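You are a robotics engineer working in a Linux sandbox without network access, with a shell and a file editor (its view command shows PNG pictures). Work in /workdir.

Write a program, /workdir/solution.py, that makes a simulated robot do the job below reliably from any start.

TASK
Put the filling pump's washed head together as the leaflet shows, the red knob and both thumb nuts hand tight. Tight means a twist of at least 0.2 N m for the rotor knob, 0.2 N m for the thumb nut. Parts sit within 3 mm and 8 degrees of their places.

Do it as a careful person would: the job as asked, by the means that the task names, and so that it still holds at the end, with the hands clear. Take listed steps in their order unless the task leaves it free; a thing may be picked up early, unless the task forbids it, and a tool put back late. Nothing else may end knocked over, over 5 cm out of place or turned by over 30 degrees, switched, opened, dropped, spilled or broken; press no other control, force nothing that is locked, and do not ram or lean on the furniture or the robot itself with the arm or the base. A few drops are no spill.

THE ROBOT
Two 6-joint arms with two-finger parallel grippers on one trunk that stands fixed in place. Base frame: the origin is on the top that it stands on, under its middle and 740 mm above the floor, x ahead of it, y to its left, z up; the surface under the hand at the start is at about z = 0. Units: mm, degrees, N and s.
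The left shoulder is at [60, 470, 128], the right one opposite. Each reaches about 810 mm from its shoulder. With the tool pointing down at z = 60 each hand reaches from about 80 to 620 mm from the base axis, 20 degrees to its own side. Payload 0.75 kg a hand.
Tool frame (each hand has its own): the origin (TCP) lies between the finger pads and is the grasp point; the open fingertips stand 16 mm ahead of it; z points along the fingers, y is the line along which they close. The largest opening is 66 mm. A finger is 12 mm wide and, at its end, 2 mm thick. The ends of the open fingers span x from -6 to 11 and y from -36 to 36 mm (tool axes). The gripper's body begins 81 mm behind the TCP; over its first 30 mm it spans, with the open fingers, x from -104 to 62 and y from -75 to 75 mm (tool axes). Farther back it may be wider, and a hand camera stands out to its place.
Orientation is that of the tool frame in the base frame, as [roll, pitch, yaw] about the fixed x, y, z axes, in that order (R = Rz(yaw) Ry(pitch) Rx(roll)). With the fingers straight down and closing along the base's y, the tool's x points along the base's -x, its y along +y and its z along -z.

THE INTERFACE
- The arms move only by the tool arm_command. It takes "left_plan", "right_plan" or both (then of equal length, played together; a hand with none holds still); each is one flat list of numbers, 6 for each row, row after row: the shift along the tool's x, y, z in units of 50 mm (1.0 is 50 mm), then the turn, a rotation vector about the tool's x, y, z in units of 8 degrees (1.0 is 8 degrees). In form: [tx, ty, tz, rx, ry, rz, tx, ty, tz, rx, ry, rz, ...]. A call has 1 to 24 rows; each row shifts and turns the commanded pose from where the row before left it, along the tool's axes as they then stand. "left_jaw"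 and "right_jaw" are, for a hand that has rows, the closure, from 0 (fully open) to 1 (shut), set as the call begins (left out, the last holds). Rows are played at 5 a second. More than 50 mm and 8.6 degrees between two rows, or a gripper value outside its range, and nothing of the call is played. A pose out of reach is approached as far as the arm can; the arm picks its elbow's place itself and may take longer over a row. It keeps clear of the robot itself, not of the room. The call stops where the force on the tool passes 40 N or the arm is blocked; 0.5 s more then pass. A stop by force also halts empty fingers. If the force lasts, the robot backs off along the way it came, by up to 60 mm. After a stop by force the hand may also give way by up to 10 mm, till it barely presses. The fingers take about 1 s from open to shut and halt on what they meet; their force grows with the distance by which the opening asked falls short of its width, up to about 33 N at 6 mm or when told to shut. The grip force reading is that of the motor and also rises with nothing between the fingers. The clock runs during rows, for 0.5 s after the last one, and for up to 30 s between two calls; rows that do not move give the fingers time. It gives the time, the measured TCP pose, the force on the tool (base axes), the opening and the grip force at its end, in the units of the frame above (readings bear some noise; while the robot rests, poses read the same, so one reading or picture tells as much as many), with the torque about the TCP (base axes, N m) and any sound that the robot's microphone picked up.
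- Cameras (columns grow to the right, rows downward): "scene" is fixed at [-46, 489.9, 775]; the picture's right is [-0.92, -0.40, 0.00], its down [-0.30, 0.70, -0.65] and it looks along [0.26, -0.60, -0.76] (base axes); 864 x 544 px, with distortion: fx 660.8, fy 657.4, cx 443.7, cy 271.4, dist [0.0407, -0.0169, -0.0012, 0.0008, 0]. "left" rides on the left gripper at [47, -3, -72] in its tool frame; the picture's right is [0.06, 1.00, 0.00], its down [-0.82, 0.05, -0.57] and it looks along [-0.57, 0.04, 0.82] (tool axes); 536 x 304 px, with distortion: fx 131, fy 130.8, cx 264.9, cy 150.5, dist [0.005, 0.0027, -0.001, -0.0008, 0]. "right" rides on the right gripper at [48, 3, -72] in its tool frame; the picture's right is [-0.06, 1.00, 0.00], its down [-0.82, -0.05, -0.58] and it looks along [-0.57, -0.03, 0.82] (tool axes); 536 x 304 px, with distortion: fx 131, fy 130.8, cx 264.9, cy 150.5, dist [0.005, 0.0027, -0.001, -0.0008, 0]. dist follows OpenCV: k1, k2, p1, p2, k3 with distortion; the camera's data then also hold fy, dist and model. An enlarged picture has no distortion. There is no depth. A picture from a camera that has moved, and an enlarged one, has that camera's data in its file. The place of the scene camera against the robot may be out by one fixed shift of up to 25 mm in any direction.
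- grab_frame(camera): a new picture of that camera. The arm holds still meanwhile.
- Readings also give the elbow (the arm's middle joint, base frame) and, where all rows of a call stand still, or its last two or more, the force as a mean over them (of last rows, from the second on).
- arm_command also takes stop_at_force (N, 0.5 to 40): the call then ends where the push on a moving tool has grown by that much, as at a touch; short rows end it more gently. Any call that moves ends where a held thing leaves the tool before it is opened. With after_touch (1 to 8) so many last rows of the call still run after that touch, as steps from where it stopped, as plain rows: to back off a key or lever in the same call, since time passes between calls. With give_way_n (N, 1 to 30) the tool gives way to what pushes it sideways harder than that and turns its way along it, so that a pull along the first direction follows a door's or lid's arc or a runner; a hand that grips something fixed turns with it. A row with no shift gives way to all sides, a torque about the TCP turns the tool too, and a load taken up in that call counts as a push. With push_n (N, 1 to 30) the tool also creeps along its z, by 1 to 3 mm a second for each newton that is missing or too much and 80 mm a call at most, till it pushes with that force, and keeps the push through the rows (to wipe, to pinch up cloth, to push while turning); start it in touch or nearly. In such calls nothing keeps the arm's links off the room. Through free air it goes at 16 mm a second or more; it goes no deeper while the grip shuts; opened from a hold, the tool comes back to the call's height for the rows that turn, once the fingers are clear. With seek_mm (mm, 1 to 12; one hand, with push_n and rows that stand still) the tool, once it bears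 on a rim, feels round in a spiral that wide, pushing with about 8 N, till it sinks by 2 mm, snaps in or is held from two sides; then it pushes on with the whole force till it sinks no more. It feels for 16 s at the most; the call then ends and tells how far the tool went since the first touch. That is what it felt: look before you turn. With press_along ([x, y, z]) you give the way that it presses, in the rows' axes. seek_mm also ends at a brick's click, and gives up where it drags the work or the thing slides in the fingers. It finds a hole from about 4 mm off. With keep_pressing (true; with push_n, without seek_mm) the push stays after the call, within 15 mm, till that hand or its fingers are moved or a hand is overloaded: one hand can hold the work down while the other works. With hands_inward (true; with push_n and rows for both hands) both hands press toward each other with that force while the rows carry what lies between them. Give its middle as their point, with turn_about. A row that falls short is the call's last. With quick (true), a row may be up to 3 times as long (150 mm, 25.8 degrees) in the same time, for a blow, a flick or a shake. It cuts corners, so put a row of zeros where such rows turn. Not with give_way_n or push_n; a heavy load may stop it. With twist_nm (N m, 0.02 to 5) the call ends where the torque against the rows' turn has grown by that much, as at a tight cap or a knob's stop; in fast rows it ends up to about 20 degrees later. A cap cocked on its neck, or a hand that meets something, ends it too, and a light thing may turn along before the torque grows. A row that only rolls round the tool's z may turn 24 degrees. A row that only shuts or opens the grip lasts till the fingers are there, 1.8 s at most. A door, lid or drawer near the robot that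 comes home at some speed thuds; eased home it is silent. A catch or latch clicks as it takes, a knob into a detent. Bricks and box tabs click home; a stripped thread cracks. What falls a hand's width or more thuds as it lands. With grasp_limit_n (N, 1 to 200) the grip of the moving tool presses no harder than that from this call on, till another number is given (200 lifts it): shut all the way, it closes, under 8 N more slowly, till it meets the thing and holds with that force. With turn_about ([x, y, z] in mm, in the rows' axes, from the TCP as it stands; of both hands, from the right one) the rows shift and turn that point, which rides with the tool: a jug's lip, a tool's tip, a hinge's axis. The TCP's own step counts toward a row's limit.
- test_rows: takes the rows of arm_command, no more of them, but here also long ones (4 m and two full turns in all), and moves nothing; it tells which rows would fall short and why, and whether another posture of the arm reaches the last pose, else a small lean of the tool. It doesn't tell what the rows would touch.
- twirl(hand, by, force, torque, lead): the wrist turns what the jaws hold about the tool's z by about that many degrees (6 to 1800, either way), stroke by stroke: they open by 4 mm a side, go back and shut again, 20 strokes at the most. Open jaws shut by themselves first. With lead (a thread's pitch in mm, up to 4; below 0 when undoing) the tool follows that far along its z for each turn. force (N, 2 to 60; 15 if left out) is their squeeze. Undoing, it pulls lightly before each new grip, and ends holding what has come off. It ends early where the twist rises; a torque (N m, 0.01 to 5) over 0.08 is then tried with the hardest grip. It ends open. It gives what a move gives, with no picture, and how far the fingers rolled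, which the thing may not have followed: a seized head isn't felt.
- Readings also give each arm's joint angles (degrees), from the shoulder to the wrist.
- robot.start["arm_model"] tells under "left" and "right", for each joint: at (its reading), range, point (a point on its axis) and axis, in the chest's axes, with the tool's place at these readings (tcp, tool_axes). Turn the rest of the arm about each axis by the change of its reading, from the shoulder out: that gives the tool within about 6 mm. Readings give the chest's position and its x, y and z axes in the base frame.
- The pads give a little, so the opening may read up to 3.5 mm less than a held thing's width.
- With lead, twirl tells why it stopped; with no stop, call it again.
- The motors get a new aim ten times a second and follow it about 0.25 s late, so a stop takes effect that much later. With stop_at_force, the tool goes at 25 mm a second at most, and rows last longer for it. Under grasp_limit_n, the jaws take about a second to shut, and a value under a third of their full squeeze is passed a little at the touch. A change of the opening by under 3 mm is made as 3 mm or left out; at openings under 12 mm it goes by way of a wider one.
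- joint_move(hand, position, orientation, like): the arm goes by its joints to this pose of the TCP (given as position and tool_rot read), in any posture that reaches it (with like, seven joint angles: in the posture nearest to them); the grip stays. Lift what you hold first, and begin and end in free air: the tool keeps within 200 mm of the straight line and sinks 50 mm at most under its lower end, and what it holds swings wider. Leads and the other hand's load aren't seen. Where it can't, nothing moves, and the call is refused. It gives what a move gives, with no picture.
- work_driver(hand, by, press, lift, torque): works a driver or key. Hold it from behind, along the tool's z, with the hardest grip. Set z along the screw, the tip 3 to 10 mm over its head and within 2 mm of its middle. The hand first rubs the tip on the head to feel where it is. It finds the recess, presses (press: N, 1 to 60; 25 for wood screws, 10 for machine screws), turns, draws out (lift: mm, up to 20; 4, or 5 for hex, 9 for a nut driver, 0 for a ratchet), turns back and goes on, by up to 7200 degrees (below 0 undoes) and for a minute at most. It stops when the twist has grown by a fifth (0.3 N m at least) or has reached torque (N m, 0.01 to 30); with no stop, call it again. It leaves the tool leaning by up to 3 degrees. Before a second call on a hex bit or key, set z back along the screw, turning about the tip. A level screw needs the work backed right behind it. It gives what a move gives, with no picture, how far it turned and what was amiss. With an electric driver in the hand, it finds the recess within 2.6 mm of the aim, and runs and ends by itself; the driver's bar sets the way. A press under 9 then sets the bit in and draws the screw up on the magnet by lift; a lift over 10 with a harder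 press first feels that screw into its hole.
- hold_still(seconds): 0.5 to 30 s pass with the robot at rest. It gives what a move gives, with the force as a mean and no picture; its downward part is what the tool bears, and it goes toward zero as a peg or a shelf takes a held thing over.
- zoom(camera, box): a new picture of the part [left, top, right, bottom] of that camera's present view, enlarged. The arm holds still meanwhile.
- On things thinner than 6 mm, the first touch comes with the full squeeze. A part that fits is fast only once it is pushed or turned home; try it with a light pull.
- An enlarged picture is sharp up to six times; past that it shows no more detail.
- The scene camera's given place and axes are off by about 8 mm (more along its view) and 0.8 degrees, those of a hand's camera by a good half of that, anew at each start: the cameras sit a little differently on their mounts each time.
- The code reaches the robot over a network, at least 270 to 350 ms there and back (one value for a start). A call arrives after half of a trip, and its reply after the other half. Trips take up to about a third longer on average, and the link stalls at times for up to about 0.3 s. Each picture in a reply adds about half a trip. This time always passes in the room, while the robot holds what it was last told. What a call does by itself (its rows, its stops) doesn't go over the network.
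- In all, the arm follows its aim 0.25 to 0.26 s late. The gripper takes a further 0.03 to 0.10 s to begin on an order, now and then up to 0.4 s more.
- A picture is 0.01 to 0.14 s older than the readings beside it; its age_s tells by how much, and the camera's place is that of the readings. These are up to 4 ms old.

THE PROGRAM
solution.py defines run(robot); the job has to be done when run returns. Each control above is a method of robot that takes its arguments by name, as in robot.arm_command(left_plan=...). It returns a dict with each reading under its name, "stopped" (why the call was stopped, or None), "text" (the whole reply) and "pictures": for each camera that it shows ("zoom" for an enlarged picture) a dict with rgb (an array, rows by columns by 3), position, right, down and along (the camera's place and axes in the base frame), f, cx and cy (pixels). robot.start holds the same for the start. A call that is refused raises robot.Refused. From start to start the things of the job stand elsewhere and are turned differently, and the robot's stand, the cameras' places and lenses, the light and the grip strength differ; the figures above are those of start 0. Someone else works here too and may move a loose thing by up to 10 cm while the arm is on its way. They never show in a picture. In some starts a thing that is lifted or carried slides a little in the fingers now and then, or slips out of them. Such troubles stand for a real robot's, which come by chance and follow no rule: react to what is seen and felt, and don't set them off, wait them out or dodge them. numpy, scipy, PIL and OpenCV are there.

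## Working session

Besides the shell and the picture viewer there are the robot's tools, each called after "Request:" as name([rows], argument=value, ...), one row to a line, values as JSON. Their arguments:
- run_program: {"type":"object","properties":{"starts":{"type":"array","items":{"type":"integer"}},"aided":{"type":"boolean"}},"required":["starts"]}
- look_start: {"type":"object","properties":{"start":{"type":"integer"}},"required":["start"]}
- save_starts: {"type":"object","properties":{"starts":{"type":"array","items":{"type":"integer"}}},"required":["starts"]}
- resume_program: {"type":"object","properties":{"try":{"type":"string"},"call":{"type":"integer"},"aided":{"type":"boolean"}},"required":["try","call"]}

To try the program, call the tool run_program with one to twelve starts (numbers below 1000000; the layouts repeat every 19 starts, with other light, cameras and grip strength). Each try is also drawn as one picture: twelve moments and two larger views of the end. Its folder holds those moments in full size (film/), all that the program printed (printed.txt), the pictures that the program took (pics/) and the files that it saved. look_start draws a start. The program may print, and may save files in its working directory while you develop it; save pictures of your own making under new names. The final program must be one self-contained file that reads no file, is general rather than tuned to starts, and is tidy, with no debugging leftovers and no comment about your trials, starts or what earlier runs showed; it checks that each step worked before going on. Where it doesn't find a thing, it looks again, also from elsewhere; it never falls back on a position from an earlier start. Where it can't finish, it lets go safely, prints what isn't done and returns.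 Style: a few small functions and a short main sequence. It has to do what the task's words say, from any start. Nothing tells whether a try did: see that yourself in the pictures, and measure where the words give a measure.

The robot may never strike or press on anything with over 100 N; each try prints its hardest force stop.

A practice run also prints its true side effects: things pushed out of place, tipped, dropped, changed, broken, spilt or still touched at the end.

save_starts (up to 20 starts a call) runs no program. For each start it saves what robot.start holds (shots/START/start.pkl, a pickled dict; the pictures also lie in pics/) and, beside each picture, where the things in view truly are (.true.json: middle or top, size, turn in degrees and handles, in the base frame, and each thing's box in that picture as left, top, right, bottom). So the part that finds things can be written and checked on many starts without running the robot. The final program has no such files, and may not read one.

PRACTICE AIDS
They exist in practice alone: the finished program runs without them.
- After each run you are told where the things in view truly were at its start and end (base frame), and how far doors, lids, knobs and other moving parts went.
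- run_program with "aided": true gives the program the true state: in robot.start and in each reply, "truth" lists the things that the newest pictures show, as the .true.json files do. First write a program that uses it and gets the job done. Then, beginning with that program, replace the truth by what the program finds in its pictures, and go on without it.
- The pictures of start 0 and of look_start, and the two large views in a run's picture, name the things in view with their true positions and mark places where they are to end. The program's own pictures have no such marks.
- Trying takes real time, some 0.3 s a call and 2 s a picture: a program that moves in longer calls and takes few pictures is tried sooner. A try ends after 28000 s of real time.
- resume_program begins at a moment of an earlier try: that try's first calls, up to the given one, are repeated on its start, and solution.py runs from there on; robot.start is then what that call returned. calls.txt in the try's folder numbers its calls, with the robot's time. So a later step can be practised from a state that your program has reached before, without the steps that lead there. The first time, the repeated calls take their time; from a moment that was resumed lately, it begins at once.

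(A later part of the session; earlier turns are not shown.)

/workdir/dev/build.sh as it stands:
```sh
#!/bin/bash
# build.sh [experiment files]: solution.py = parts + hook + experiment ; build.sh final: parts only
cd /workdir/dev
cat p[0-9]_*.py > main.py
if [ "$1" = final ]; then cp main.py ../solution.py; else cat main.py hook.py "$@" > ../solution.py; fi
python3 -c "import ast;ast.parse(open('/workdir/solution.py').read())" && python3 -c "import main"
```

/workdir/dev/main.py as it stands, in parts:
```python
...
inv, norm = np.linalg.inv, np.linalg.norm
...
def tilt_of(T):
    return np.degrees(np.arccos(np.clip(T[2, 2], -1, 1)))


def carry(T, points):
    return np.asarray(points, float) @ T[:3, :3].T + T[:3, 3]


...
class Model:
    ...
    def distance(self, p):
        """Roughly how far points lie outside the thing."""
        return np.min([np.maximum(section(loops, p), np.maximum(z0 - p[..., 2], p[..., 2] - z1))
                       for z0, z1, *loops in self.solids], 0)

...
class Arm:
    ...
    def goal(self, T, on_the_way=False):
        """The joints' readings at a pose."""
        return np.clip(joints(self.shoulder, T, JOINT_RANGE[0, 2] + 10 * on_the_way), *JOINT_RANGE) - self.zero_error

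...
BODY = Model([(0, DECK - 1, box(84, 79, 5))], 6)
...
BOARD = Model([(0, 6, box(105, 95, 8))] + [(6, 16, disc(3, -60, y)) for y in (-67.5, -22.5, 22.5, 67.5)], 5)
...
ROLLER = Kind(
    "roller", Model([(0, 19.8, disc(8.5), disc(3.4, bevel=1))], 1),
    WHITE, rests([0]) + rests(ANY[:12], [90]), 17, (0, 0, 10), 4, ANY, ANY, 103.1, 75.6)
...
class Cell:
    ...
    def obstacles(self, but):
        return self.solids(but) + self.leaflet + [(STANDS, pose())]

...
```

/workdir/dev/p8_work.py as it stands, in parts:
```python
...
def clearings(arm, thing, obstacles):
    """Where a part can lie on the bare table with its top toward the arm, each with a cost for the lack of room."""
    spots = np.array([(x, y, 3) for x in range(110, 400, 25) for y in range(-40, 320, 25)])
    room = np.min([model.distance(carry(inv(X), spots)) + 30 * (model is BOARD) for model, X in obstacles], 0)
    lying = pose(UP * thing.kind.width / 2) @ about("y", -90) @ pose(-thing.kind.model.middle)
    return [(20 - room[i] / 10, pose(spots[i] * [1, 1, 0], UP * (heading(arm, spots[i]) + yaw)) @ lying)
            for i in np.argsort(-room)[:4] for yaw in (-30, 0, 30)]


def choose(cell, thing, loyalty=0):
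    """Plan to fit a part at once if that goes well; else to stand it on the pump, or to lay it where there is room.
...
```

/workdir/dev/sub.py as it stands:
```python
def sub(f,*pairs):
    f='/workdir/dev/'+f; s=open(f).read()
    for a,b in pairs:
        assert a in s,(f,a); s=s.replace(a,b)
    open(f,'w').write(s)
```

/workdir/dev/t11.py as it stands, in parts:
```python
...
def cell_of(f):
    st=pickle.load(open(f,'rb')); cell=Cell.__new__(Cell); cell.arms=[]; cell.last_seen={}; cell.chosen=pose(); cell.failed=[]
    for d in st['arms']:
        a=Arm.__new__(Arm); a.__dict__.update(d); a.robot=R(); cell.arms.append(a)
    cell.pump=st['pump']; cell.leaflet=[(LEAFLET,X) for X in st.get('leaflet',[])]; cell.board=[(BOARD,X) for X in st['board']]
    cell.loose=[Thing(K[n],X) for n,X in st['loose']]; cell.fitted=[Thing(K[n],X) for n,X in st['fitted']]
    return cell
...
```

```bash
cd /workdir; awk '/===== thumb nut/{n++} n==2' runs/037_start72/log.txt | grep -v -E '^    tw|INSP' | cut -c1-200 | head -90
```

```text
===== thumb nut 1004.7
  plan left  20 5.7 final
  #800 1012.1  L=24 L_jaw=0.45 | [179.0, 241.3, 168.9] F [0.4, -1.6, 4.2] M [0.19, 0.13, 0.1] g 36.1 0.1  
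  #801 1013.5  L=3 L_jaw=0.45 | [176.7, 244.8, 67.7] F [0.2, -0.7, 4.1] M [0.19, 0.09, 0.12] g 36.1 0.0  
  #802 1014.6  L=1 L_jaw=0.45 | [176.5, 244.9, 54.9] F [0.6, -0.8, 4.6] M [0.27, 0.1, 0.12] g 36.1 0.2  
    v161 NUT 0.66 n128 at [169.  247.8  12.8] tilt 1.1 yaw 2.5
    v161 NUT 0.47 n173 at [169.  247.8  16.8] tilt 176.9 yaw 2.5
  plan left  20 2.0 final
  pick [169.  247.8  12.8] 1 truth None
  #806 1017.9  L=4 L_jaw=0.45 | [178.0, 246.2, 41.0] F [0.7, -1.6, 4.0] M [0.31, 0.02, -0.01] g 36.1 0.0  
  #807 1018.9  L=1 | [177.3, 245.1, 32.9] F [0.3, -1.8, 4.0] M [0.26, 0.13, 0.09] g 36.1 0.0  
  #808 1020.0  L=1 | [177.6, 244.0, 27.1] F [0.2, -1.2, 4.8] M [0.31, 0.1, 0.17] g 36.1 0.1  
  #809 1021.4  L=2 grasp_limit_n=200 L_jaw=1.0 | [177.9, 244.6, 26.6] F [-1.3, 0.5, 5.5] M [0.02, 0.07, 0.12] g 24.6 26.4  
  #810 1023.0  L=3 | [178.7, 244.8, 63.2] F [1.8, -0.9, -7.0] M [-0.18, -0.08, -0.08] g 24.6 27.2  
    v162 NUT 0.56 n100 at [169.6 246.9  49.6] tilt 3.3 yaw 2.5
    held [0.3 0.  0.4] [-1.6 -0.2  0.1] 24.6
  #813 1029.5  L=24 | [192.2, -91.8, 201.9] F [-4.0, 17.1, -5.5] M [0.38, -0.06, -0.04] g 24.6 27.0  
  #814 1030.8  L=2 | [190.7, -103.5, 158.8] F [6.6, -23.4, 3.4] M [0.22, -0.08, 0.03] g 24.6 26.8  
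  #815 1031.8  L=1 | [190.2, -103.1, 146.6] F [6.1, -22.4, 2.1] M [0.31, -0.06, -0.03] g 24.6 27.5  
    v163 NUT 0.60 n114 at [ 190.1 -108.2  139.4] tilt 1.8 yaw 172.9
    held [ 0.2 -0.3 -0.2] [ 0.5 -0.7  0.1] 24.6
    v164 Group 0.64 n273 at [175.2 -60.8  97.3] tilt 0.2 yaw 97.9
    pump left [ 0.2 -0.6 -0. ] 0.0 z 0.0
  #818 1034.0  L=1 | [190.9, -104.1, 150.7] F [-4.9, 18.5, -5.2] M [-0.3, 0.0, 0.0] g 24.6 27.1  
    v165 NUT 0.60 n98 at [ 191.  -108.3  141.8] tilt 3.8 yaw 173.0
    held [ 0.2 -0.6 -0.8] [-3.3 -0.4  0.2] 24.6
    v166 Group 0.63 n278 at [175.3 -61.   97.2] tilt 0.2 yaw 97.8
    pump left [-0.2 -0.1 -0. ] -0.1 z -0.0
  #821 1036.3  L=1 | [194.1, -103.1, 140.3] F [6.3, -20.0, 1.3] M [0.23, -0.05, -0.05] g 24.6 26.6  
  #822 1037.3  L=1 | [191.4, -103.1, 139.8] F [5.5, -17.9, 0.5] M [0.21, 0.03, -0.06] g 24.6 27.1  
  #823 1038.4  L=1 | [191.9, -106.2, 146.3] F [0.3, -0.7, -5.7] M [-0.15, 0.06, -0.01] g 24.6 26.9  
  #824 1039.4  L=1 | [192.2, -103.2, 141.9] F [0.2, 0.5, 2.1] M [-0.28, -0.2, 0.08] g 24.6 26.6  
  #825 1040.5  L=1 | [192.5, -104.6, 142.4] F [-4.9, 16.7, -4.8] M [-0.24, -0.21, 0.09] g 24.6 27.0  
    lined [-1.  -0.1 15.9] turn [-0.1  0.1 -0.2]
  #826 1041.5  L=1 | [192.0, -104.3, 138.0] F [6.9, -21.9, 2.0] M [0.32, 0.01, -0.06] g 24.6 27.1  
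  #827 1042.6  L=1 | [191.8, -104.3, 135.6] F [0.9, -3.5, -1.2] M [-0.26, 0.05, 0.04] g 24.6 27.0  
  #828 1043.7  L=1 | [191.7, -104.3, 135.6] F [-0.3, 5.2, 6.9] M [0.41, 0.02, -0.02] g 24.6 27.1  
  #829 1044.7  L=1 | [191.5, -105.2, 135.0] F [0.8, -1.8, 9.3] M [0.38, 0.08, -0.09] g 24.6 27.5  
    lowered True [-0.5  0.9  8.5] turn [ 0.6  0.3 -0.1]
  #830 1046.1  L=2 grasp_limit_n=200 L_jaw=0.5 | [190.4, -105.1, 129.0] F [-0.4, 1.7, 1.5] M [0.09, 0.12, -0.01] g 32.7 0.4  
  #831 1047.4  L=2 | [190.1, -103.7, 145.3] F [-1.7, 3.8, -5.2] M [-0.34, -0.02, 0.05] g 32.4 0.1  
  #832 1048.4 joint hand=left position=[189.68705973795193, -104.66627977759848, 161.54261526225557] orientation=[-173.3757193228824, -19.742498897455167, -118.3130696704288] like=[74.3, 37.3, 0.0, 52
    v167 Group 0.69 n323 at [175.1 -60.7  97.2] tilt 0.1 yaw 97.9
    pump left [ 0.3  0.2 -0. ] 0.2 z -0.0
    v168 NUT 0.36 n116 at [ 191.4 -110.7  127.3] tilt 4.1 yaw 98.1
  #836 1054.5  L=18 | [302.5, 409.4, 199.9] F [6.7, -2.4, 3.8] M [0.07, 0.33, 0.04] g 32.4 0.0  
  #838 1058.8  R=16 | [176.7, -130.3, 217.0] F [-0.5, -1.3, -3.7] M [-0.01, -0.02, 0.02] g 42.1 0.0  
    v169 Group 0.65 n704 at [174.4 -60.5  97.2] tilt 0.2 yaw 97.7
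    pump right [ 0.3  0.7 -0. ] -0.2 z -0.0
    v170 NUT 0.33 n143 at [ 190.4 -100.4  128.6] tilt 2.6 yaw 97.7
  #842 1064.7  R=12 | [176.0, -130.3, 222.0] F [-2.3, -4.8, -2.4] M [0.21, -0.11, 0.01] g 42.1 0.1  
    v171 Group 0.58 n746 at [174.5 -60.4  97.2] tilt 0.2 yaw 97.9
    pump right [ 0.3 -0.1  0. ] 0.2 z -0.0
    v172 NUT 0.21 n144 at [ 187.1 -114.2  120. ] tilt 2.9 yaw 97.9
  CHECK thumb nut None
  TROUBLE the thumb nut doesn't sit in its place
  #845 1068.0 joint hand=right position=[176.2692685766148, -129.55796960582694, 230.2635414491849] orientation=[165.7715349713666, 11.144908370377971, -152.90949277103468] like=[69.4, -10.6, 0.0, 104
  #846 1069.1 joint hand=left position=[303.4971322404771, 408.5861989808265, 203.9895412132807] orientation=[175.00563993944914, 1.558945063977258, 175.8947304699342] like=[18.2, -20.0, 0.0, 116.0, -
  #848 1072.9  R=13 | [176.2, -129.2, 215.5] F [0.4, 2.2, -2.5] M [0.1, -0.1, -0.03] g 42.1 0.1  
    v173 Group 0.65 n701 at [174.6 -60.4  97.2] tilt 0.3 yaw 97.7
    pump right [-0.1 -0.1 -0. ] -0.1 z -0.0
    v174 NUT 0.30 n146 at [ 190.7 -100.5  129.3] tilt 4.4 yaw 97.7
  #852 1079.1  R=13 | [175.6, -130.2, 222.1] F [-1.3, -4.0, -1.6] M [0.21, 0.03, -0.02] g 42.1 0.0  
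    v175 Group 0.60 n748 at [174.5 -60.3  97.3] tilt 0.3 yaw 97.9
    pump right [ 0.3 -0.   0. ] 0.2 z 0.0
    v176 NUT 0.24 n150 at [ 187.  -116.8  120. ] tilt 15.4 yaw 98.2
  CHECK thumb nut None
  #856 1084.5  R=10 | [299.8, -390.6, 205.1] F [4.8, 1.5, 2.9] M [-0.02, -0.06, -0.04] g 42.1 0.0  
  #858 1088.4  L=13 L_jaw=0.0 | [261.0, 1.5, 202.9] F [-6.5, 14.8, -6.8] M [-0.2, -0.15, -0.04] g 65.5 0.0  
    v178 NUT 0.59 n128 at [190.8 -96.3 124.5] tilt 91.0 yaw -171.1
    v178 NUT 0.43 n168 at [190.1 -92.8 123.5] tilt 88.8 yaw -170.6
  #863 test right hand would fall short: (row 12: the arm would meet the other arm; short by 5.0 mm and 1.0 degrees; no cl
  #864 test right hand would fall short: (row 9: the arm would meet the other arm; short by 39.0 mm and 10.0 degrees; no c
  plan right  70 18.4 [ 254.3 -105.    62.2]
  #866 1098.2  L=13 | [303.9, 410.6, 201.6] F [6.2, -2.2, 4.0] M [0.09, 0.3, 0.11] g 65.5 0.0  
  #868 1102.6  R=16 R_jaw=0.45 | [181.7, -85.2, 176.7] F [-0.6, 0.5, 2.8] M [-0.23, 0.05, -0.01] g 36.1 0.0  
  #869 1103.6  R=1 R_jaw=0.45 | [183.4, -86.7, 163.5] F [0.8, 1.1, 3.6] M [-0.19, 0.07, -0.04] g 36.1 0.0  
    v179 NUT 0.65 n98 at [191.3 -95.  124.8] tilt 87.1 yaw -170.1
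    v179 NUT 0.54 n96 at [190.5 -91.1 126.7] tilt 93.6 yaw -168.8
  #871 test left hand would fall short: (row 11: the arm would meet the other arm; short by 15.0 mm and 2.0 degrees; no cl
  #872 test left hand would fall short: (row 8: the arm would meet the other arm; short by 70.0 mm and 10.0 degrees; no cl
  #875 test left hand would fall short: (row 13: the arm would meet the other arm; short by 42.0 mm and 9.0 degrees; no cl
  #876 test left hand would fall short: (row 8: the arm would meet the other arm; short by 3.0 mm and 1.0 degrees; no clea
  plan left  40 16.9 [239.2   3.9  62.8]
  #878 1111.3  R=16 | [299.2, -391.3, 205.5] F [1.2, 0.8, 2.4] M [-0.11, -0.06, -0.01] g 36.1 0.0  
  #880 1116.4  L=19 L_jaw=0.45 | [187.6, -82.0, 165.3] F [0.1, -1.4, 3.5] M [0.22, 0.06, -0.16] g 35.4 0.1  
  #881 1117.4  L=1 L_jaw=0.45 | [186.8, -82.1, 153.6] F [0.6, -1.3, 4.1] M [0.25, 0.09, -0.16] g 35.4 0.1  
    v180 NUT 0.60 n135 at [190.6 -96.8 124.4] tilt 90.0 yaw -171.1
    v180 NUT 0.44 n158 at [188.7 -94.1 121. ] tilt 89.6 yaw -172.1
  plan left  50 15.8 [239.2   3.9  62.8]
```

```bash
cd /workdir; awk '/===== cover/{n=1} /===== thumb/{n=0} n' runs/037_start73/log.txt | grep -v -E '^    tw|INSP' | cut -c1-200 | head -110
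```

```text
===== cover 744.0
  plan right  0 0.1 final
  #548 748.0  R=4 R_jaw=0.55 | [226.4, -47.0, 201.0] F [5.9, 13.4, 5.3] M [-0.28, 0.19, 0.06] g 28.6 0.2  
  #549 749.0  R=1 R_jaw=0.55 | [226.8, -48.7, 191.4] F [5.8, 15.1, 4.5] M [-0.3, 0.02, 0.05] g 28.6 0.0  
    v135 Group 0.57 n839 at [246.9 -44.6  94.2] tilt 0.2 yaw -87.9
    pump right [-0.  -0.3 -0. ] -0.4 z -0.2
    v136 Group 0.54 n794 at [247.  -44.4  94.2] tilt 0.1 yaw -88.0
    pump right [-0.1  0.1 -0. ] -0.0 z -0.2
  plan right  0 0.1 final
  #555 755.0  R=11 R_jaw=0.32 | [138.6, -314.2, 73.8] F [-0.4, 1.5, 4.5] M [-0.18, 0.03, 0.07] g 44.6 0.0  
  #556 756.1  R=1 R_jaw=0.32 | [139.4, -314.5, 60.7] F [0.5, -0.1, 5.1] M [-0.21, 0.21, -0.06] g 44.6 0.1  
    v137 COVER 0.65 n297 at [ 118.4 -329.1   18.7] tilt 0.4 yaw -57.5
  plan right  0 -1.0 final
  pick [ 118.4 -329.1   18.7] 0 truth None
  #560 758.8  R=2 R_jaw=0.32 | [141.2, -313.7, 44.5] F [0.8, 0.4, 4.7] M [-0.2, 0.2, -0.04] g 44.6 0.1  
  #561 759.8  R=1 | [141.1, -314.1, 36.7] F [0.8, 0.3, 5.2] M [-0.28, 0.09, 0.06] g 44.6 0.1  
  #562 760.8  R=1 | [141.5, -313.5, 31.0] F [-0.2, 0.6, 4.9] M [-0.27, 0.06, 0.04] g 44.6 0.1  
  #563 762.2  R=2 grasp_limit_n=200 R_jaw=1.0 | [141.3, -313.4, 30.7] F [2.0, 5.3, 7.2] M [-0.63, 0.01, 0.01] g 35.0 33.1  
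  #564 763.7  R=3 | [139.9, -313.2, 65.5] F [-0.7, 2.5, -16.1] M [0.77, -0.23, -0.07] g 35.2 33.3  
    v138 COVER 0.74 n249 at [ 117.3 -328.3   48.6] tilt 10.1 yaw -57.5
    held [-0.1 -0.4  0.2] [10.3  1.8  0.2] 35.2
  #567 767.7  R=11 | [265.3, -48.3, 184.3] F [3.2, 5.5, 3.5] M [-0.16, 0.16, 0.06] g 35.4 33.2  
  #568 768.9  R=2 | [265.2, -46.7, 167.8] F [0.7, 0.3, 6.3] M [-0.37, 0.16, 0.08] g 35.4 33.0  
    v139 COVER 0.29 n304 at [232.1 -44.8 146.4] tilt 14.0 yaw -88.5
    v139 COVER 0.82 n304 at [232.3 -45.  144.1] tilt 18.1 yaw -87.7
    held [ 0.1 -0.8 -0.4] [28.   3.3  0.1] 35.4
    v140 Group 0.57 n242 at [247.4 -44.5  94.2] tilt 0.1 yaw -88.0
    pump right [0.1 0.3 0. ] 0.0 z -0.2
  TROUBLE the cover has slipped in the fingers
  GIVE UP 35.4
  #571 771.4 joint hand=right position=[264.8952326084463, -45.41434021713371, 180.49929073013433] orientation=[178.03653904076, -11.209523222083337, -176.95002376526864] like=[59.8, 27.4, 0.0, 63.3, 
  #573 775.0  R=12 | [143.6, -301.6, 64.8] F [1.7, 8.6, 6.3] M [-0.59, 0.2, -0.17] g 35.8 33.1  
  #574 776.2  R=2 | [144.6, -305.2, 51.4] F [-0.8, 5.9, 8.4] M [-0.71, 0.32, -0.22] g 35.3 32.6  
    v141 COVER 0.24 n298 at [ 115.2 -328.8   39.3] tilt 9.3 yaw -57.8
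    v141 COVER 0.37 n233 at [ 123.8 -321.3   62. ] tilt 43.4 yaw -60.6
    held [ 1.3 -1.   2.8] [-15.3   2.3  -0.8] 35.3
  #576 779.1  R=7 | [140.5, -312.3, 40.3] F [2.4, 8.9, 2.2] M [-0.5, 0.11, -0.03] g 35.2 33.1  
  #577 780.2  R=1 | [141.5, -313.6, 34.2] F [-1.4, -4.0, 21.5] M [0.01, 0.44, -0.01] g 35.3 33.4  
  #578 782.5  R=2 grasp_limit_n=200 R_jaw=0.36 | [141.6, -312.8, 34.2] F [1.7, 0.9, 1.4] M [-0.15, 0.1, -0.05] g 42.1 0.1  
  #579 783.9  R=3 | [140.6, -312.2, 69.6] F [0.9, 1.0, -6.4] M [0.25, -0.15, 0.1] g 42.1 0.1  
  #580 785.0 joint hand=right position=[140.97037972585653, -310.34612422632665, 70.93661836631924] orientation=[-179.1223550725787, 14.790382637692122, -147.80021476082604] like=[75.0, -35.1, 0.0, 15
  #581 786.0 joint hand=right position=[140.8747188774758, -310.14602618830736, 71.03941506683697] orientation=[-179.22280229422344, 14.691215883187324, -147.9001068258073] like=[74.8, -35.1, 0.0, 153
  #582 787.4  R=2 grasp_limit_n=200 R_jaw=0.24 | [140.4, -312.5, 68.7] F [0.4, -0.9, -2.6] M [0.31, -0.11, 0.12] g 50.2 0.0  
  #583 788.8  R=3 | [139.6, -311.9, 109.3] F [0.2, 1.4, -5.8] M [0.25, -0.09, 0.03] g 50.2 0.1  
  #584 789.8 joint hand=left position=[300.4451980452915, 399.78296929032865, 204.27929082915276] orientation=[-179.89396027620862, 0.7724862705167207, 175.645739041582] like=[16.3, -20.4, 0.0, 116.2,
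  #586 793.5  R=13 | [221.5, -74.8, 215.4] F [-2.3, -7.6, -4.3] M [-0.06, 0.08, 0.04] g 50.2 0.1  
    v142 Group 0.75 n364 at [247.6 -45.2  94.2] tilt 0.2 yaw -87.8
    pump right [ 0.7  0.2 -0. ] 0.2 z -0.2
    v143 COVER 0.36 n353 at [231.9 -45.6 115.1] tilt 1.1 yaw -88.1
  #590 799.2  R=12 | [222.0, -73.2, 214.1] F [-0.1, 0.1, 0.2] M [-0.25, -0.01, 0.05] g 50.2 0.0  
    v144 Group 0.63 n291 at [247.2 -45.1  94.2] tilt 0.1 yaw -87.9
    pump right [-0.1 -0.3  0. ] -0.2 z -0.2
    v145 COVER 0.34 n284 at [228.5 -45.3 111.2] tilt 15.4 yaw -87.9
  CHECK cover None
  plan right  30 6.2 final
  #594 804.2  R=9 R_jaw=0.55 | [229.4, -49.6, 206.2] F [-5.8, -9.6, -3.2] M [0.17, -0.28, -0.13] g 30.1 0.1  
  #595 805.5  R=1 R_jaw=0.55 | [229.2, -48.2, 191.9] F [2.2, 4.0, 3.7] M [-0.19, 0.25, 0.13] g 30.1 0.0  
    v146 Group 0.64 n493 at [247.4 -44.6  94.2] tilt 0.2 yaw -87.8
    pump right [-0.5  0.2 -0. ] 0.1 z -0.2
    v147 Group 0.60 n447 at [247.5 -44.6  94.1] tilt 0.2 yaw -87.8
    pump right [-0.1  0.1  0. ] -0.0 z -0.2
  plan right  30 6.2 final
  #599 810.9  R=12 R_jaw=0.32 | [144.8, -309.5, 70.4] F [-0.6, 1.8, 4.6] M [-0.12, 0.17, 0.0] g 45.1 0.0  
  #600 811.9  R=1 R_jaw=0.32 | [144.0, -309.0, 58.2] F [1.3, 0.3, 4.2] M [-0.24, 0.11, 0.13] g 45.1 0.1  
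    v148 COVER 0.32 n323 at [ 127.8 -329.    19.3] tilt 1.1 yaw -51.7
  TROUBLE the cover isn't where it was
  #602 813.6 joint hand=right position=[146.2153301553231, -306.1651263950422, 60.11677877261698] orientation=[176.7885212258758, -30.33505438832913, -146.9368960840807] like=[49.9, -1.6, 0.0, 133.7, 
  #603 815.0  R=2 grasp_limit_n=200 R_jaw=0.2 | [144.5, -308.6, 57.6] F [0.5, 0.4, -0.7] M [-0.12, 0.29, 0.05] g 53.0 0.0  
  #604 816.4  R=3 | [145.5, -307.8, 97.7] F [-0.5, -0.5, -5.9] M [0.27, -0.14, -0.1] g 53.0 0.2  
  #605 817.4 joint hand=left position=[299.8577523912153, 400.78994619849925, 203.8607818651401] orientation=[-179.69982312125484, 0.8696940245420841, 175.64618835912196] like=[16.0, -20.7, 0.0, 116.5
  #607 821.6  R=15 | [221.7, -75.3, 217.2] F [-3.6, -7.1, -2.8] M [-0.27, 0.16, -0.02] g 53.0 0.1  
    v149 Group 0.73 n357 at [247.6 -44.6  94.1] tilt 0.2 yaw -87.8
    pump right [ 0.  0. -0.] 0.1 z -0.2
    v150 COVER 0.38 n367 at [232.  -45.1 115.3] tilt 0.7 yaw -88.1
  #611 827.4  R=12 | [223.0, -72.9, 216.9] F [0.5, 0.4, 0.4] M [0.02, -0.07, 0.03] g 53.0 0.1  
    v151 Group 0.64 n316 at [247.4 -45.4  94.1] tilt 0.2 yaw -87.9
    pump right [ 0.8 -0.2 -0. ] -0.1 z -0.2
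    v152 COVER 0.34 n309 at [228.1 -45.5 112.3] tilt 15.7 yaw -88.0
  CHECK cover None
  #615 832.2  R=7 R_jaw=0.0 | [112.9, -215.8, 199.7] F [2.3, 6.0, 1.7] M [0.26, 0.02, -0.01] g 66.0 0.1  
    v154 COVER 0.77 n443 at [ 126.1 -328.7   18.5] tilt 0.1 yaw -42.6
  #618 test right hand would fall short: (row 16: the arm would meet the robot's body; short by 5.0 mm and 0.0 degrees; an
  #619 test right hand would fall short: (row 18: the arm would meet the robot's body; short by 13.0 mm and 0.0 degrees; a
  plan right  0 12.0 final
  #623 839.9  R=7 R_jaw=0.55 | [227.5, -52.7, 203.3] F [-3.1, -10.2, -5.3] M [0.07, 0.06, -0.01] g 30.0 0.0  
  #624 841.1  R=1 R_jaw=0.55 | [227.4, -50.5, 190.5] F [0.7, 2.0, 5.0] M [-0.28, 0.19, -0.04] g 30.0 0.1  
    v155 Group 0.58 n826 at [247.1 -44.5  94.1] tilt 0.2 yaw -88.0
    pump right [-0.9 -0.2 -0. ] -0.1 z -0.2
    v156 Group 0.54 n794 at [247.2 -44.4  94.1] tilt 0.2 yaw -87.9
    pump right [ 0.   0.1 -0. ] 0.0 z -0.2
  #627 test right hand would fall short: (row 18: the arm would meet the robot's body; short by 12.0 mm and 0.0 degrees; a
  #628 test right hand would fall short: (row 18: the arm would meet the robot's body; short by 6.0 mm and 0.0 degrees; an
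  plan right  0 12.0 final
  #632 847.8  R=10 R_jaw=0.32 | [143.7, -306.9, 72.8] F [-0.2, 1.6, 3.9] M [-0.21, -0.01, 0.05] g 45.0 0.1  
  #633 848.8  R=1 R_jaw=0.32 | [142.8, -306.6, 59.9] F [0.9, 0.6, 4.8] M [-0.17, 0.21, -0.03] g 45.0 0.1  
    v157 COVER 0.68 n296 at [ 126.9 -328.2   18.7] tilt 0.3 yaw -42.6
  #635 test right hand would fall short: (row 17: the arm would meet the robot's body; short by 11.0 mm and 0.0 degrees; a
  #636 test right hand would fall short: (row 18: the arm would meet the robot's body; short by 9.0 mm and 0.0 degrees; an
  plan right  0 11.0 final
  pick [ 126.9 -328.2   18.7] 0 truth None
  #639 852.0  R=2 R_jaw=0.32 | [144.2, -306.8, 44.9] F [0.4, 0.9, 5.1] M [-0.26, 0.08, 0.06] g 45.0 0.0  
  #640 853.0  R=1 | [145.0, -307.2, 36.8] F [0.3, -0.1, 5.4] M [-0.28, 0.07, 0.06] g 45.0 0.0  
  #641 854.0  R=1 | [144.5, -306.6, 30.7] F [0.1, -0.1, 5.8] M [-0.19, 0.19, -0.05] g 45.0 0.1  
  #642 855.6  R=2 grasp_limit_n=200 R_jaw=1.0 | [144.4, -306.8, 30.3] F [-2.3, -0.8, 6.3] M [0.0, 0.04, 0.02] g 35.0 33.4  
  #643 857.1  R=3 | [144.0, -306.9, 64.1] F [0.5, 0.7, -12.7] M [0.66, -0.16, -0.03] g 35.2 32.6  
    v158 COVER 0.70 n249 at [ 126.9 -328.5   48.9] tilt 8.0 yaw -42.3
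    held [-0.1 -0.3  1.1] [8.3 0.7 0.4] 35.2
  #646 861.0  R=11 | [265.8, -47.2, 181.0] F [2.7, 5.2, 3.0] M [-0.31, 0.1, 0.04] g 35.0 32.9  
  #647 862.3  R=2 | [265.2, -47.4, 165.1] F [0.9, 1.5, 3.9] M [-0.29, 0.07, 0.03] g 35.0 32.8  
    v159 COVER 0.78 n287 at [232.1 -46.1 145.8] tilt 10.5 yaw -88.0
```

```bash
cd /workdir/dev; cat e_rec.py; cat t12.py | head -50; grep -n CHECKPOINT ../runs/037_start81/log.txt
```

```text
def fetch(cell, kind):
    cell.failed = []
    for attempt in range(2):
        try:
            for _ in range(5):
                thing = cell.find(kind)
                load = Load(cell, thing, approach(cell, thing))
                try:
                    load.pick()
                    if load.plan.final:
                        return load
                    load.set_down(load.plan.goal)
                except Trouble:
                    load.give_up()
                    raise
        except Trouble:
            cell.failed.append(cell.chosen); cell.clear_hands()

def experiment(robot):
    import glob
    best = None
    for f in glob.glob('/workdir/runs/029_start*/ck_*2.pkl'):
        st = _pk.load(open(f, 'rb'))
        d = sum(norm(forward(a['shoulder'], a['reading'])[:3, 3] - robot.start[a['side'] + '_position']) for a in st['arms'] if a['side'] + '_position' in robot.start)
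        t = float(re.search(r'CHECKPOINT %s call \d+ t (\S+)' % f.split('ck_')[1][:-4], open(f.split('ck_')[0] + 'log.txt').read())[1])
        d += 100 * abs(t - robot.start['t'])
        if not best or d < best[0]: best = d, f
    f = best[1]; print(best)
    cell = restore(robot, f); kind = {'nut': NUT, 'nob': KNOB, 'tor': ROTOR, 'ack': TRACK, 'ver': COVER}[f[-8:-5]]
    for t in cell.loose:
        if t.kind is kind: t.kind = replace(kind)
    cell.last_seen[kind] = cell.pump[:3, 3] * [1, 1, 0] + [0, 120 if kind in (NUT, KNOB, ROTOR) else -120, 0]
    load = fetch(cell, kind)
    cell.robot.grab_frame(camera='scene')
    log('  ', 'RECOVERED' if load else 'LOST', kind.name, tr(kind.name)); print('RECOVERED' if load else 'LOST', tr(kind.name))
from t11 import *
cell=cell_of('/workdir/runs/029_start10/ck_nut2.pkl'); loose=list(cell.loose)
print([(t.kind.name,t.middle) for t in loose])
import main; main.WORST=1000
for tilt,z in ((180,0),(178,0),(180,2)):
    X=about('x',tilt); t=Thing(NUT,X); t.pose=moved(X,np.r_[np.array((148,125))-t.middle[:2],z-t.bottom]); cell.loose=loose+[t]
    try: pl=choose(cell,t); print(tilt,pl.arm.side,pl.grasp.lean,round(pl.cost,1),pl.final,pl.goal[:3,3],round(tilt_of(pl.goal)))
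    except Trouble as e: print(tilt,e)
142:CHECKPOINT 0 call 109 t 177.8
191:CHECKPOINT 1 call 144 t 225.8
244:CHECKPOINT 2 call 189 t 287.7
349:CHECKPOINT 3 call 284 t 407.2
423:CHECKPOINT 4 call 355 t 492.3
496:CHECKPOINT 5 call 427 t 577.6
547:CHECKPOINT 6 call 467 t 626.1
694:CHECKPOINT 7 call 578 t 809.2
753:CHECKPOINT 8 call 621 t 863.7
805:CHECKPOINT 9 call 663 t 910.1
992:CHECKPOINT 10 call 810 t 1141.9
```

```bash
cd /workdir/dev; cat t11.py; python3 - <<'E'
from sub import sub
sub('p8_work.py',
('''    """Where a part can lie on the bare table with its top toward the arm, each with a cost for the lack of room."""
''','''    """Where a part can lie on the bare table with its top toward the arm, each with a cost for the lack of room.

    They keep close to the board and the pump: farther out, things may lie that haven't been looked for."""
'''),
('''    room = np.min([model.distance(carry(inv(X), spots)) + 30 * (model is BOARD) for model, X in obstacles], 0)
''','''    gaps = [(model, model.distance(carry(inv(X), spots))) for model, X in obstacles]
    room = np.min([gap + 30 * (model is BOARD) for model, gap in gaps], 0)
    room *= np.min([gap for model, gap in gaps if model in (BOARD, BODY)], 0) < 45
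'''))
E
./build.sh; cat > t13.py <<'E'
from t11 import *
import glob,main
for f in ['/workdir/runs/037_start81/ck_2.pkl']+sorted(glob.glob('/workdir/runs/028_start67/ck_[1-4].pkl')):
    cell=cell_of(f)
    for t in list(cell.loose):
        if t.kind is ROLLER and tilt_of(t.pose)>60:
            print(f[-18:],t.middle,[ (round(c,1),X[:2,3].round()) for c,X in clearings(cell.arms[1],t,cell.obstacles(t))[::3]])
            try: pl=choose(cell,t); print('   ',pl.arm.side,pl.grasp.lean,round(pl.cost,1),pl.final,pl.goal[:3,3],round(tilt_of(pl.goal)))
            except Trouble as e: print(e)
E
python3 t13.py
```

```text
from off import *
class R:
    def test_rows(s,**k): return {'text':''}
K={k.name:k for k in KINDS}
def cell_of(f):
    st=pickle.load(open(f,'rb')); cell=Cell.__new__(Cell); cell.arms=[]; cell.last_seen={}; cell.chosen=pose(); cell.failed=[]
    for d in st['arms']:
        a=Arm.__new__(Arm); a.__dict__.update(d); a.robot=R(); cell.arms.append(a)
    cell.pump=st['pump']; cell.leaflet=[(LEAFLET,X) for X in st.get('leaflet',[])]; cell.board=[(BOARD,X) for X in st['board']]
    cell.loose=[Thing(K[n],X) for n,X in st['loose']]; cell.fitted=[Thing(K[n],X) for n,X in st['fitted']]
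    return cell
if __name__=='__main__':
  cell=cell_of('/workdir/runs/029_start10/ck_nut2.pkl'); print(cell.pump[:2,3])
  for kind in (NUT,KNOB):
    for p in [(149,125,0),(149,125,-4),(250,200,6),(330,120,6),(200,230,6),(250,-200,6),(150,-200,0),(130,-50,0),(330,-10,62.5),(220,0,62.5)]:
      for tilt in (180,90):
        X=about('x',tilt); t=Thing(kind,X); t.pose=moved(X,np.r_[np.array(p[:2])-t.middle[:2],p[2]-t.bottom]); cell.loose=[t]
        try: pl=choose(cell,t); print(kind.name,p,tilt,pl.arm.side,pl.grasp.lean,round(pl.cost,1),pl.final,pl.goal[:3,3],round(tilt_of(pl.goal)))
        except Trouble as e: print(kind.name,p,tilt,e)
7_start81/ck_2.pkl [99.2 99.1  8.9] [(np.float64(12.7), array([365., 276.])), (np.float64(13.9), array([364., 251.])), (np.float64(13.9), array([107., 275.])), (np.float64(14.0), array([364., 226.]))]
    left 90 32.5 False [364.7 276.3   8.5] 90
7_start81/ck_2.pkl [108.1 120.7  10.2] [(np.float64(12.7), array([365., 276.])), (np.float64(13.9), array([364., 251.])), (np.float64(13.9), array([107., 275.])), (np.float64(14.0), array([364., 226.]))]
    left 60 14.0 False [281.9   2.8  62.4] 0
7_start81/ck_2.pkl [221.1  51.5   8.7] [(np.float64(12.7), array([365., 276.])), (np.float64(13.9), array([364., 251.])), (np.float64(13.9), array([107., 275.])), (np.float64(14.0), array([364., 226.]))]
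    left 70 13.4 False [281.9   2.8  62.4] 0
8_start67/ck_1.pkl [300.7  53.    7.3] [(np.float64(13.5), array([132.,  51.])), (np.float64(13.9), array([132.,  76.])), (np.float64(13.9), array([132., 101.])), (np.float64(14.0), array([133., 250.]))]
    left 60 12.3 False [328.5   6.   62.4] 0
8_start67/ck_1.pkl [205.7 280.7   3.1] [(np.float64(12.9), array([134., 275.])), (np.float64(13.5), array([132.,  51.])), (np.float64(13.9), array([132.,  76.])), (np.float64(13.9), array([132., 101.]))]
    left 100 23.4 False [138.7 275.8   8.5] 90
8_start67/ck_2.pkl [300.7  53.    7.3] [(np.float64(13.6), array([132.,  51.])), (np.float64(13.9), array([132.,  76.])), (np.float64(13.9), array([132., 101.])), (np.float64(14.0), array([133., 250.]))]
    left 60 12.3 False [328.4   7.3  62.5] 0
8_start67/ck_2.pkl [205.7 280.7   3.1] [(np.float64(12.9), array([134., 275.])), (np.float64(13.6), array([132.,  51.])), (np.float64(13.9), array([132.,  76.])), (np.float64(13.9), array([132., 101.]))]
    left 100 23.4 False [138.7 275.8   8.5] 90
8_start67/ck_3.pkl [205.7 280.7   3.1] [(np.float64(12.9), array([134., 275.])), (np.float64(13.6), array([132.,  51.])), (np.float64(13.9), array([132.,  76.])), (np.float64(13.9), array([132., 101.]))]
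    left 100 23.4 False [138.7 275.8   8.5] 90
8_start67/ck_4.pkl [205.7 280.7   3.1] [(np.float64(12.9), array([134., 275.])), (np.float64(13.5), array([132.,  51.])), (np.float64(13.9), array([132.,  76.])), (np.float64(13.9), array([132., 101.]))]
    left 100 23.4 False [138.7 275.8   8.5] 90
```

```bash
cd /workdir; sed -n 245,302p runs/037_start81/log.txt | cut -c1-200; ls runs/037_start81/film; cat dev/mont.py | head -30
```

```text
===== roller 287.7
  #192 test right hand would fall short: (row 9: the arm would meet the other arm; short by 47.0 mm and 15.0 degrees; no c
  #193 test right hand would fall short: (row 7: the arm would meet the other arm; short by 50.0 mm and 15.0 degrees; no c
  plan left  90 29.0 [390.5 301.8   8.5]
  #201 298.1  L=18 L_jaw=0.59 | [104.6, 88.1, 68.6] F [0.2, -1.6, 4.5] M [0.18, 0.06, -0.01] g 26.9 0.0  
  #202 299.3  L=2 L_jaw=0.59 | [106.2, 87.4, 53.0] F [0.7, -0.4, 4.3] M [0.27, 0.11, 0.09] g 26.9 0.1  
    v72 ROLLER 0.68 n113 at [98.6 97.5  9.8] tilt 91.0 yaw 93.1
    INSP roller [99.2 99.1  8.9] 0.72 89 -> [98.6 97.5  9.8] 0.68 91
  plan left  90 24.7 [390.5 301.8   8.5]
  pick [98.6 97.5  9.8] 91 truth None
  #208 303.4  L=2 L_jaw=0.59 | [104.2, 90.0, 36.4] F [-0.4, -1.9, 4.3] M [0.24, -0.08, -0.07] g 26.9 0.0  
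  #209 304.4  L=1 | [105.3, 92.6, 27.3] F [-0.4, -1.9, 3.3] M [0.32, -0.02, -0.01] g 26.9 0.0  
  #210 305.4  L=1 | [105.3, 91.6, 26.3] F [0.2, -3.2, 17.2] M [0.58, 0.17, 0.09] g 27.4 1.5  
    BIGMISS left [ 0.2 -3.5  6.5]
  #211 306.4  L=1 | [105.3, 90.8, 26.2] F [0.2, -5.3, 21.0] M [0.64, 0.19, 0.13] g 27.4 1.3  
    BIGMISS left [ 0.2 -4.3  6.4]
  #212 307.4  L=1 | [105.8, 90.4, 26.1] F [1.0, -3.0, 24.1] M [0.63, 0.24, 0.15] g 27.2 0.6  
    BIGMISS left [ 0.7 -4.7  6.3]
  #213 308.8  L=2 grasp_limit_n=200 L_jaw=1.0 | [106.5, 92.0, 22.9] F [-0.4, 1.5, 18.7] M [-0.13, 0.05, 0.0] g 15.0 32.0  
  #214 310.2  L=3 | [106.8, 91.3, 55.8] F [0.4, -1.0, -6.5] M [-0.3, 0.01, -0.03] g 15.0 32.0  
    v73 ROLLER 0.58 n79 at [99.5 94.3 41.1] tilt 91.2 yaw -23.4
    held [-4.7 -1.1 -0.5] [ 0.9 -0.2  1.2] 15.0
  #217 316.4  L=23 | [386.6, 318.8, 48.9] F [1.3, -0.6, 4.6] M [0.21, 0.19, -0.03] g 15.0 32.2  
  #218 317.5  L=1 | [385.2, 319.0, 42.0] F [5.8, -2.0, 2.1] M [0.13, 0.2, -0.04] g 15.0 32.4  
    v74 ROLLER 0.63 n86 at [385.2 310.6  28.4] tilt 89.8 yaw -40.0
    held [-5.1 -1.2 -0.4] [ 0.7 -0.2  1.2] 15.0
  #220 318.9  L=1 | [384.7, 319.0, 26.9] F [1.4, -1.3, 4.9] M [0.19, 0.24, -0.06] g 15.0 32.0  
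  #221 319.9  L=1 | [384.9, 318.9, 24.1] F [8.2, -3.6, -2.5] M [0.02, 0.31, 0.05] g 15.0 32.1  
  #222 320.9  L=1 | [384.6, 318.7, 21.8] F [1.2, -0.5, 6.2] M [0.11, 0.24, -0.07] g 15.0 31.7  
  #223 322.3  L=2 grasp_limit_n=200 L_jaw=0.64 | [384.1, 318.7, 20.3] F [2.1, -1.0, 4.0] M [0.2, 0.22, -0.09] g 24.0 0.1  
  #224 323.7  L=3 | [385.7, 317.6, 55.1] F [-0.5, 0.5, -6.7] M [-0.14, -0.19, 0.04] g 24.2 0.0  
  #225 324.7 joint hand=left position=[388.40572589169494, 316.09686105818145, 60.043671162262314] orientation=[169.06114427485466, 1.6756155593910842, -56.40954188755699] like=[20.7, 14.2, 0.0, 106.7
  plan left  50 11.2 [281.9   2.8  62.4]
  #227 331.4  L=24 L_jaw=0.59 | [393.5, 307.5, 193.0] F [-10.1, 6.4, -4.6] M [-0.22, -0.15, -0.05] g 27.0 0.1  
  #228 334.0  L=9 L_jaw=0.59 | [392.5, 304.8, 53.8] F [1.8, -0.5, 3.6] M [0.22, 0.08, -0.05] g 27.0 0.0  
  #229 335.1  L=1 L_jaw=0.59 | [394.8, 302.7, 43.3] F [-0.4, 1.2, 3.6] M [0.09, 0.28, 0.08] g 27.0 0.0  
    v75 ROLLER 0.66 n99 at [384.5 309.6   8.1] tilt 91.0 yaw 123.9
  plan left  50 10.1 [281.9   2.8  62.4]
  pick [384.5 309.6   8.1] 91 truth None
  #231 337.4  L=2 L_jaw=0.59 | [392.7, 303.0, 25.6] F [0.8, -1.0, 3.4] M [0.17, 0.14, 0.02] g 27.0 0.0  
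  #232 338.4  L=1 | [393.9, 302.1, 21.4] F [-0.3, -0.6, 4.2] M [0.08, 0.23, 0.13] g 27.0 0.0  
  #233 339.5  L=1 | [393.3, 303.4, 15.7] F [3.2, -3.5, 6.6] M [0.08, 0.27, 0.14] g 27.0 0.1  
  #234 340.9  L=2 grasp_limit_n=200 L_jaw=1.0 | [393.3, 303.3, 15.7] F [1.3, -2.0, 7.1] M [0.0, 0.14, 0.12] g 14.9 32.0  
  #235 342.3  L=3 | [393.8, 302.7, 49.3] F [0.5, -0.7, -6.8] M [-0.27, -0.14, 0.0] g 14.7 32.2  
    v76 ROLLER 0.59 n57 at [384.8 308.6  42.2] tilt 90.4 yaw 133.4
    held [-1.  -0.   0.5] [0.1 1.7 0.1] 14.7
  #238 348.7  L=23 | [282.2, 9.1, 102.2] F [1.4, -1.2, 3.8] M [0.02, 0.24, -0.18] g 14.7 31.9  
  #239 349.7  L=1 | [281.6, 9.8, 90.2] F [1.4, -1.5, 3.9] M [0.2, 0.08, -0.24] g 14.7 32.1  
    v77 ROLLER 0.79 n55 at [281.8   4.4  91.1] tilt 0.9 yaw -149.5
    held [-1.1  0.2  0.5] [-0.1  0.7  0.1] 14.7
  #241 351.2  L=1 | [280.0, 8.9, 80.3] F [1.3, -1.8, 3.6] M [0.02, 0.27, -0.14] g 14.7 32.3  
  #242 352.2  L=1 | [280.7, 8.2, 74.4] F [1.5, -1.4, 3.5] M [0.14, 0.12, -0.2] g 14.7 32.0  
  #243 353.2  L=1 | [280.6, 8.7, 72.0] F [1.3, -1.7, 5.4] M [0.19, 0.08, -0.24] g 14.7 31.4  
  #244 354.3  L=1 | [280.8, 8.2, 71.9] F [-3.7, 5.3, 7.5] M [0.15, 0.11, -0.15] g 14.7 31.9  
  #245 355.7  L=2 grasp_limit_n=200 L_jaw=0.64 | [281.4, 7.2, 69.9] F [3.1, -3.9, 5.7] M [0.17, 0.15, -0.18] g 23.8 0.0  
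  #246 357.1  L=3 | [282.3, 7.0, 102.8] F [1.5, -2.9, -6.1] M [-0.08, -0.23, 0.14] g 23.8 0.1  
  #247 358.1 joint hand=left position=[284.11190097234515, 5.144783470260009, 115.02563440659858] orientation=[-177.9952493384995, 47.546780010425536, 32.12304288640987] like=[48.1, 40.4, 0.0, 65.2, 4
  plan right  10 0.7 final
00_0s.png
01_36s.png
02_93s.png
03_141s.png
04_206s.png
05_334s.png
06_460s.png
07_703s.png
08_826s.png
09_968s.png
10_1192s.png
11_1369s.png
import sys,cv2,numpy as np
def mont(ims,cols,out,scale=1):
    ims=[cv2.imread(i) if isinstance(i,str) else i for i in ims]
    h=max(i.shape[0] for i in ims);w=max(i.shape[1] for i in ims)
    ims=[np.pad(i,((0,h-i.shape[0]),(0,w-i.shape[1]),(0,0))) for i in ims]
    while len(ims)%cols: ims.append(ims[0]*0)
    m=np.vstack([np.hstack(ims[k:k+cols]) for k in range(0,len(ims),cols)])
    if scale!=1: m=cv2.resize(m,None,fx=scale,fy=scale,interpolation=cv2.INTER_AREA if scale<1 else cv2.INTER_CUBIC)
    cv2.imwrite(out,m)
if __name__=='__main__': mont(sys.argv[3:],int(sys.argv[1]),sys.argv[2])
```

```bash
cd /workdir; mkdir -p dev/bak38 && cp dev/p[0-9]_*.py dev/bak38/; dev/build.sh final; awk 'length>120' solution.py; grep -c '' solution.py; grep -n -E 'hook|_LOG|pickle|open\(' solution.py
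```

```text
1393
```

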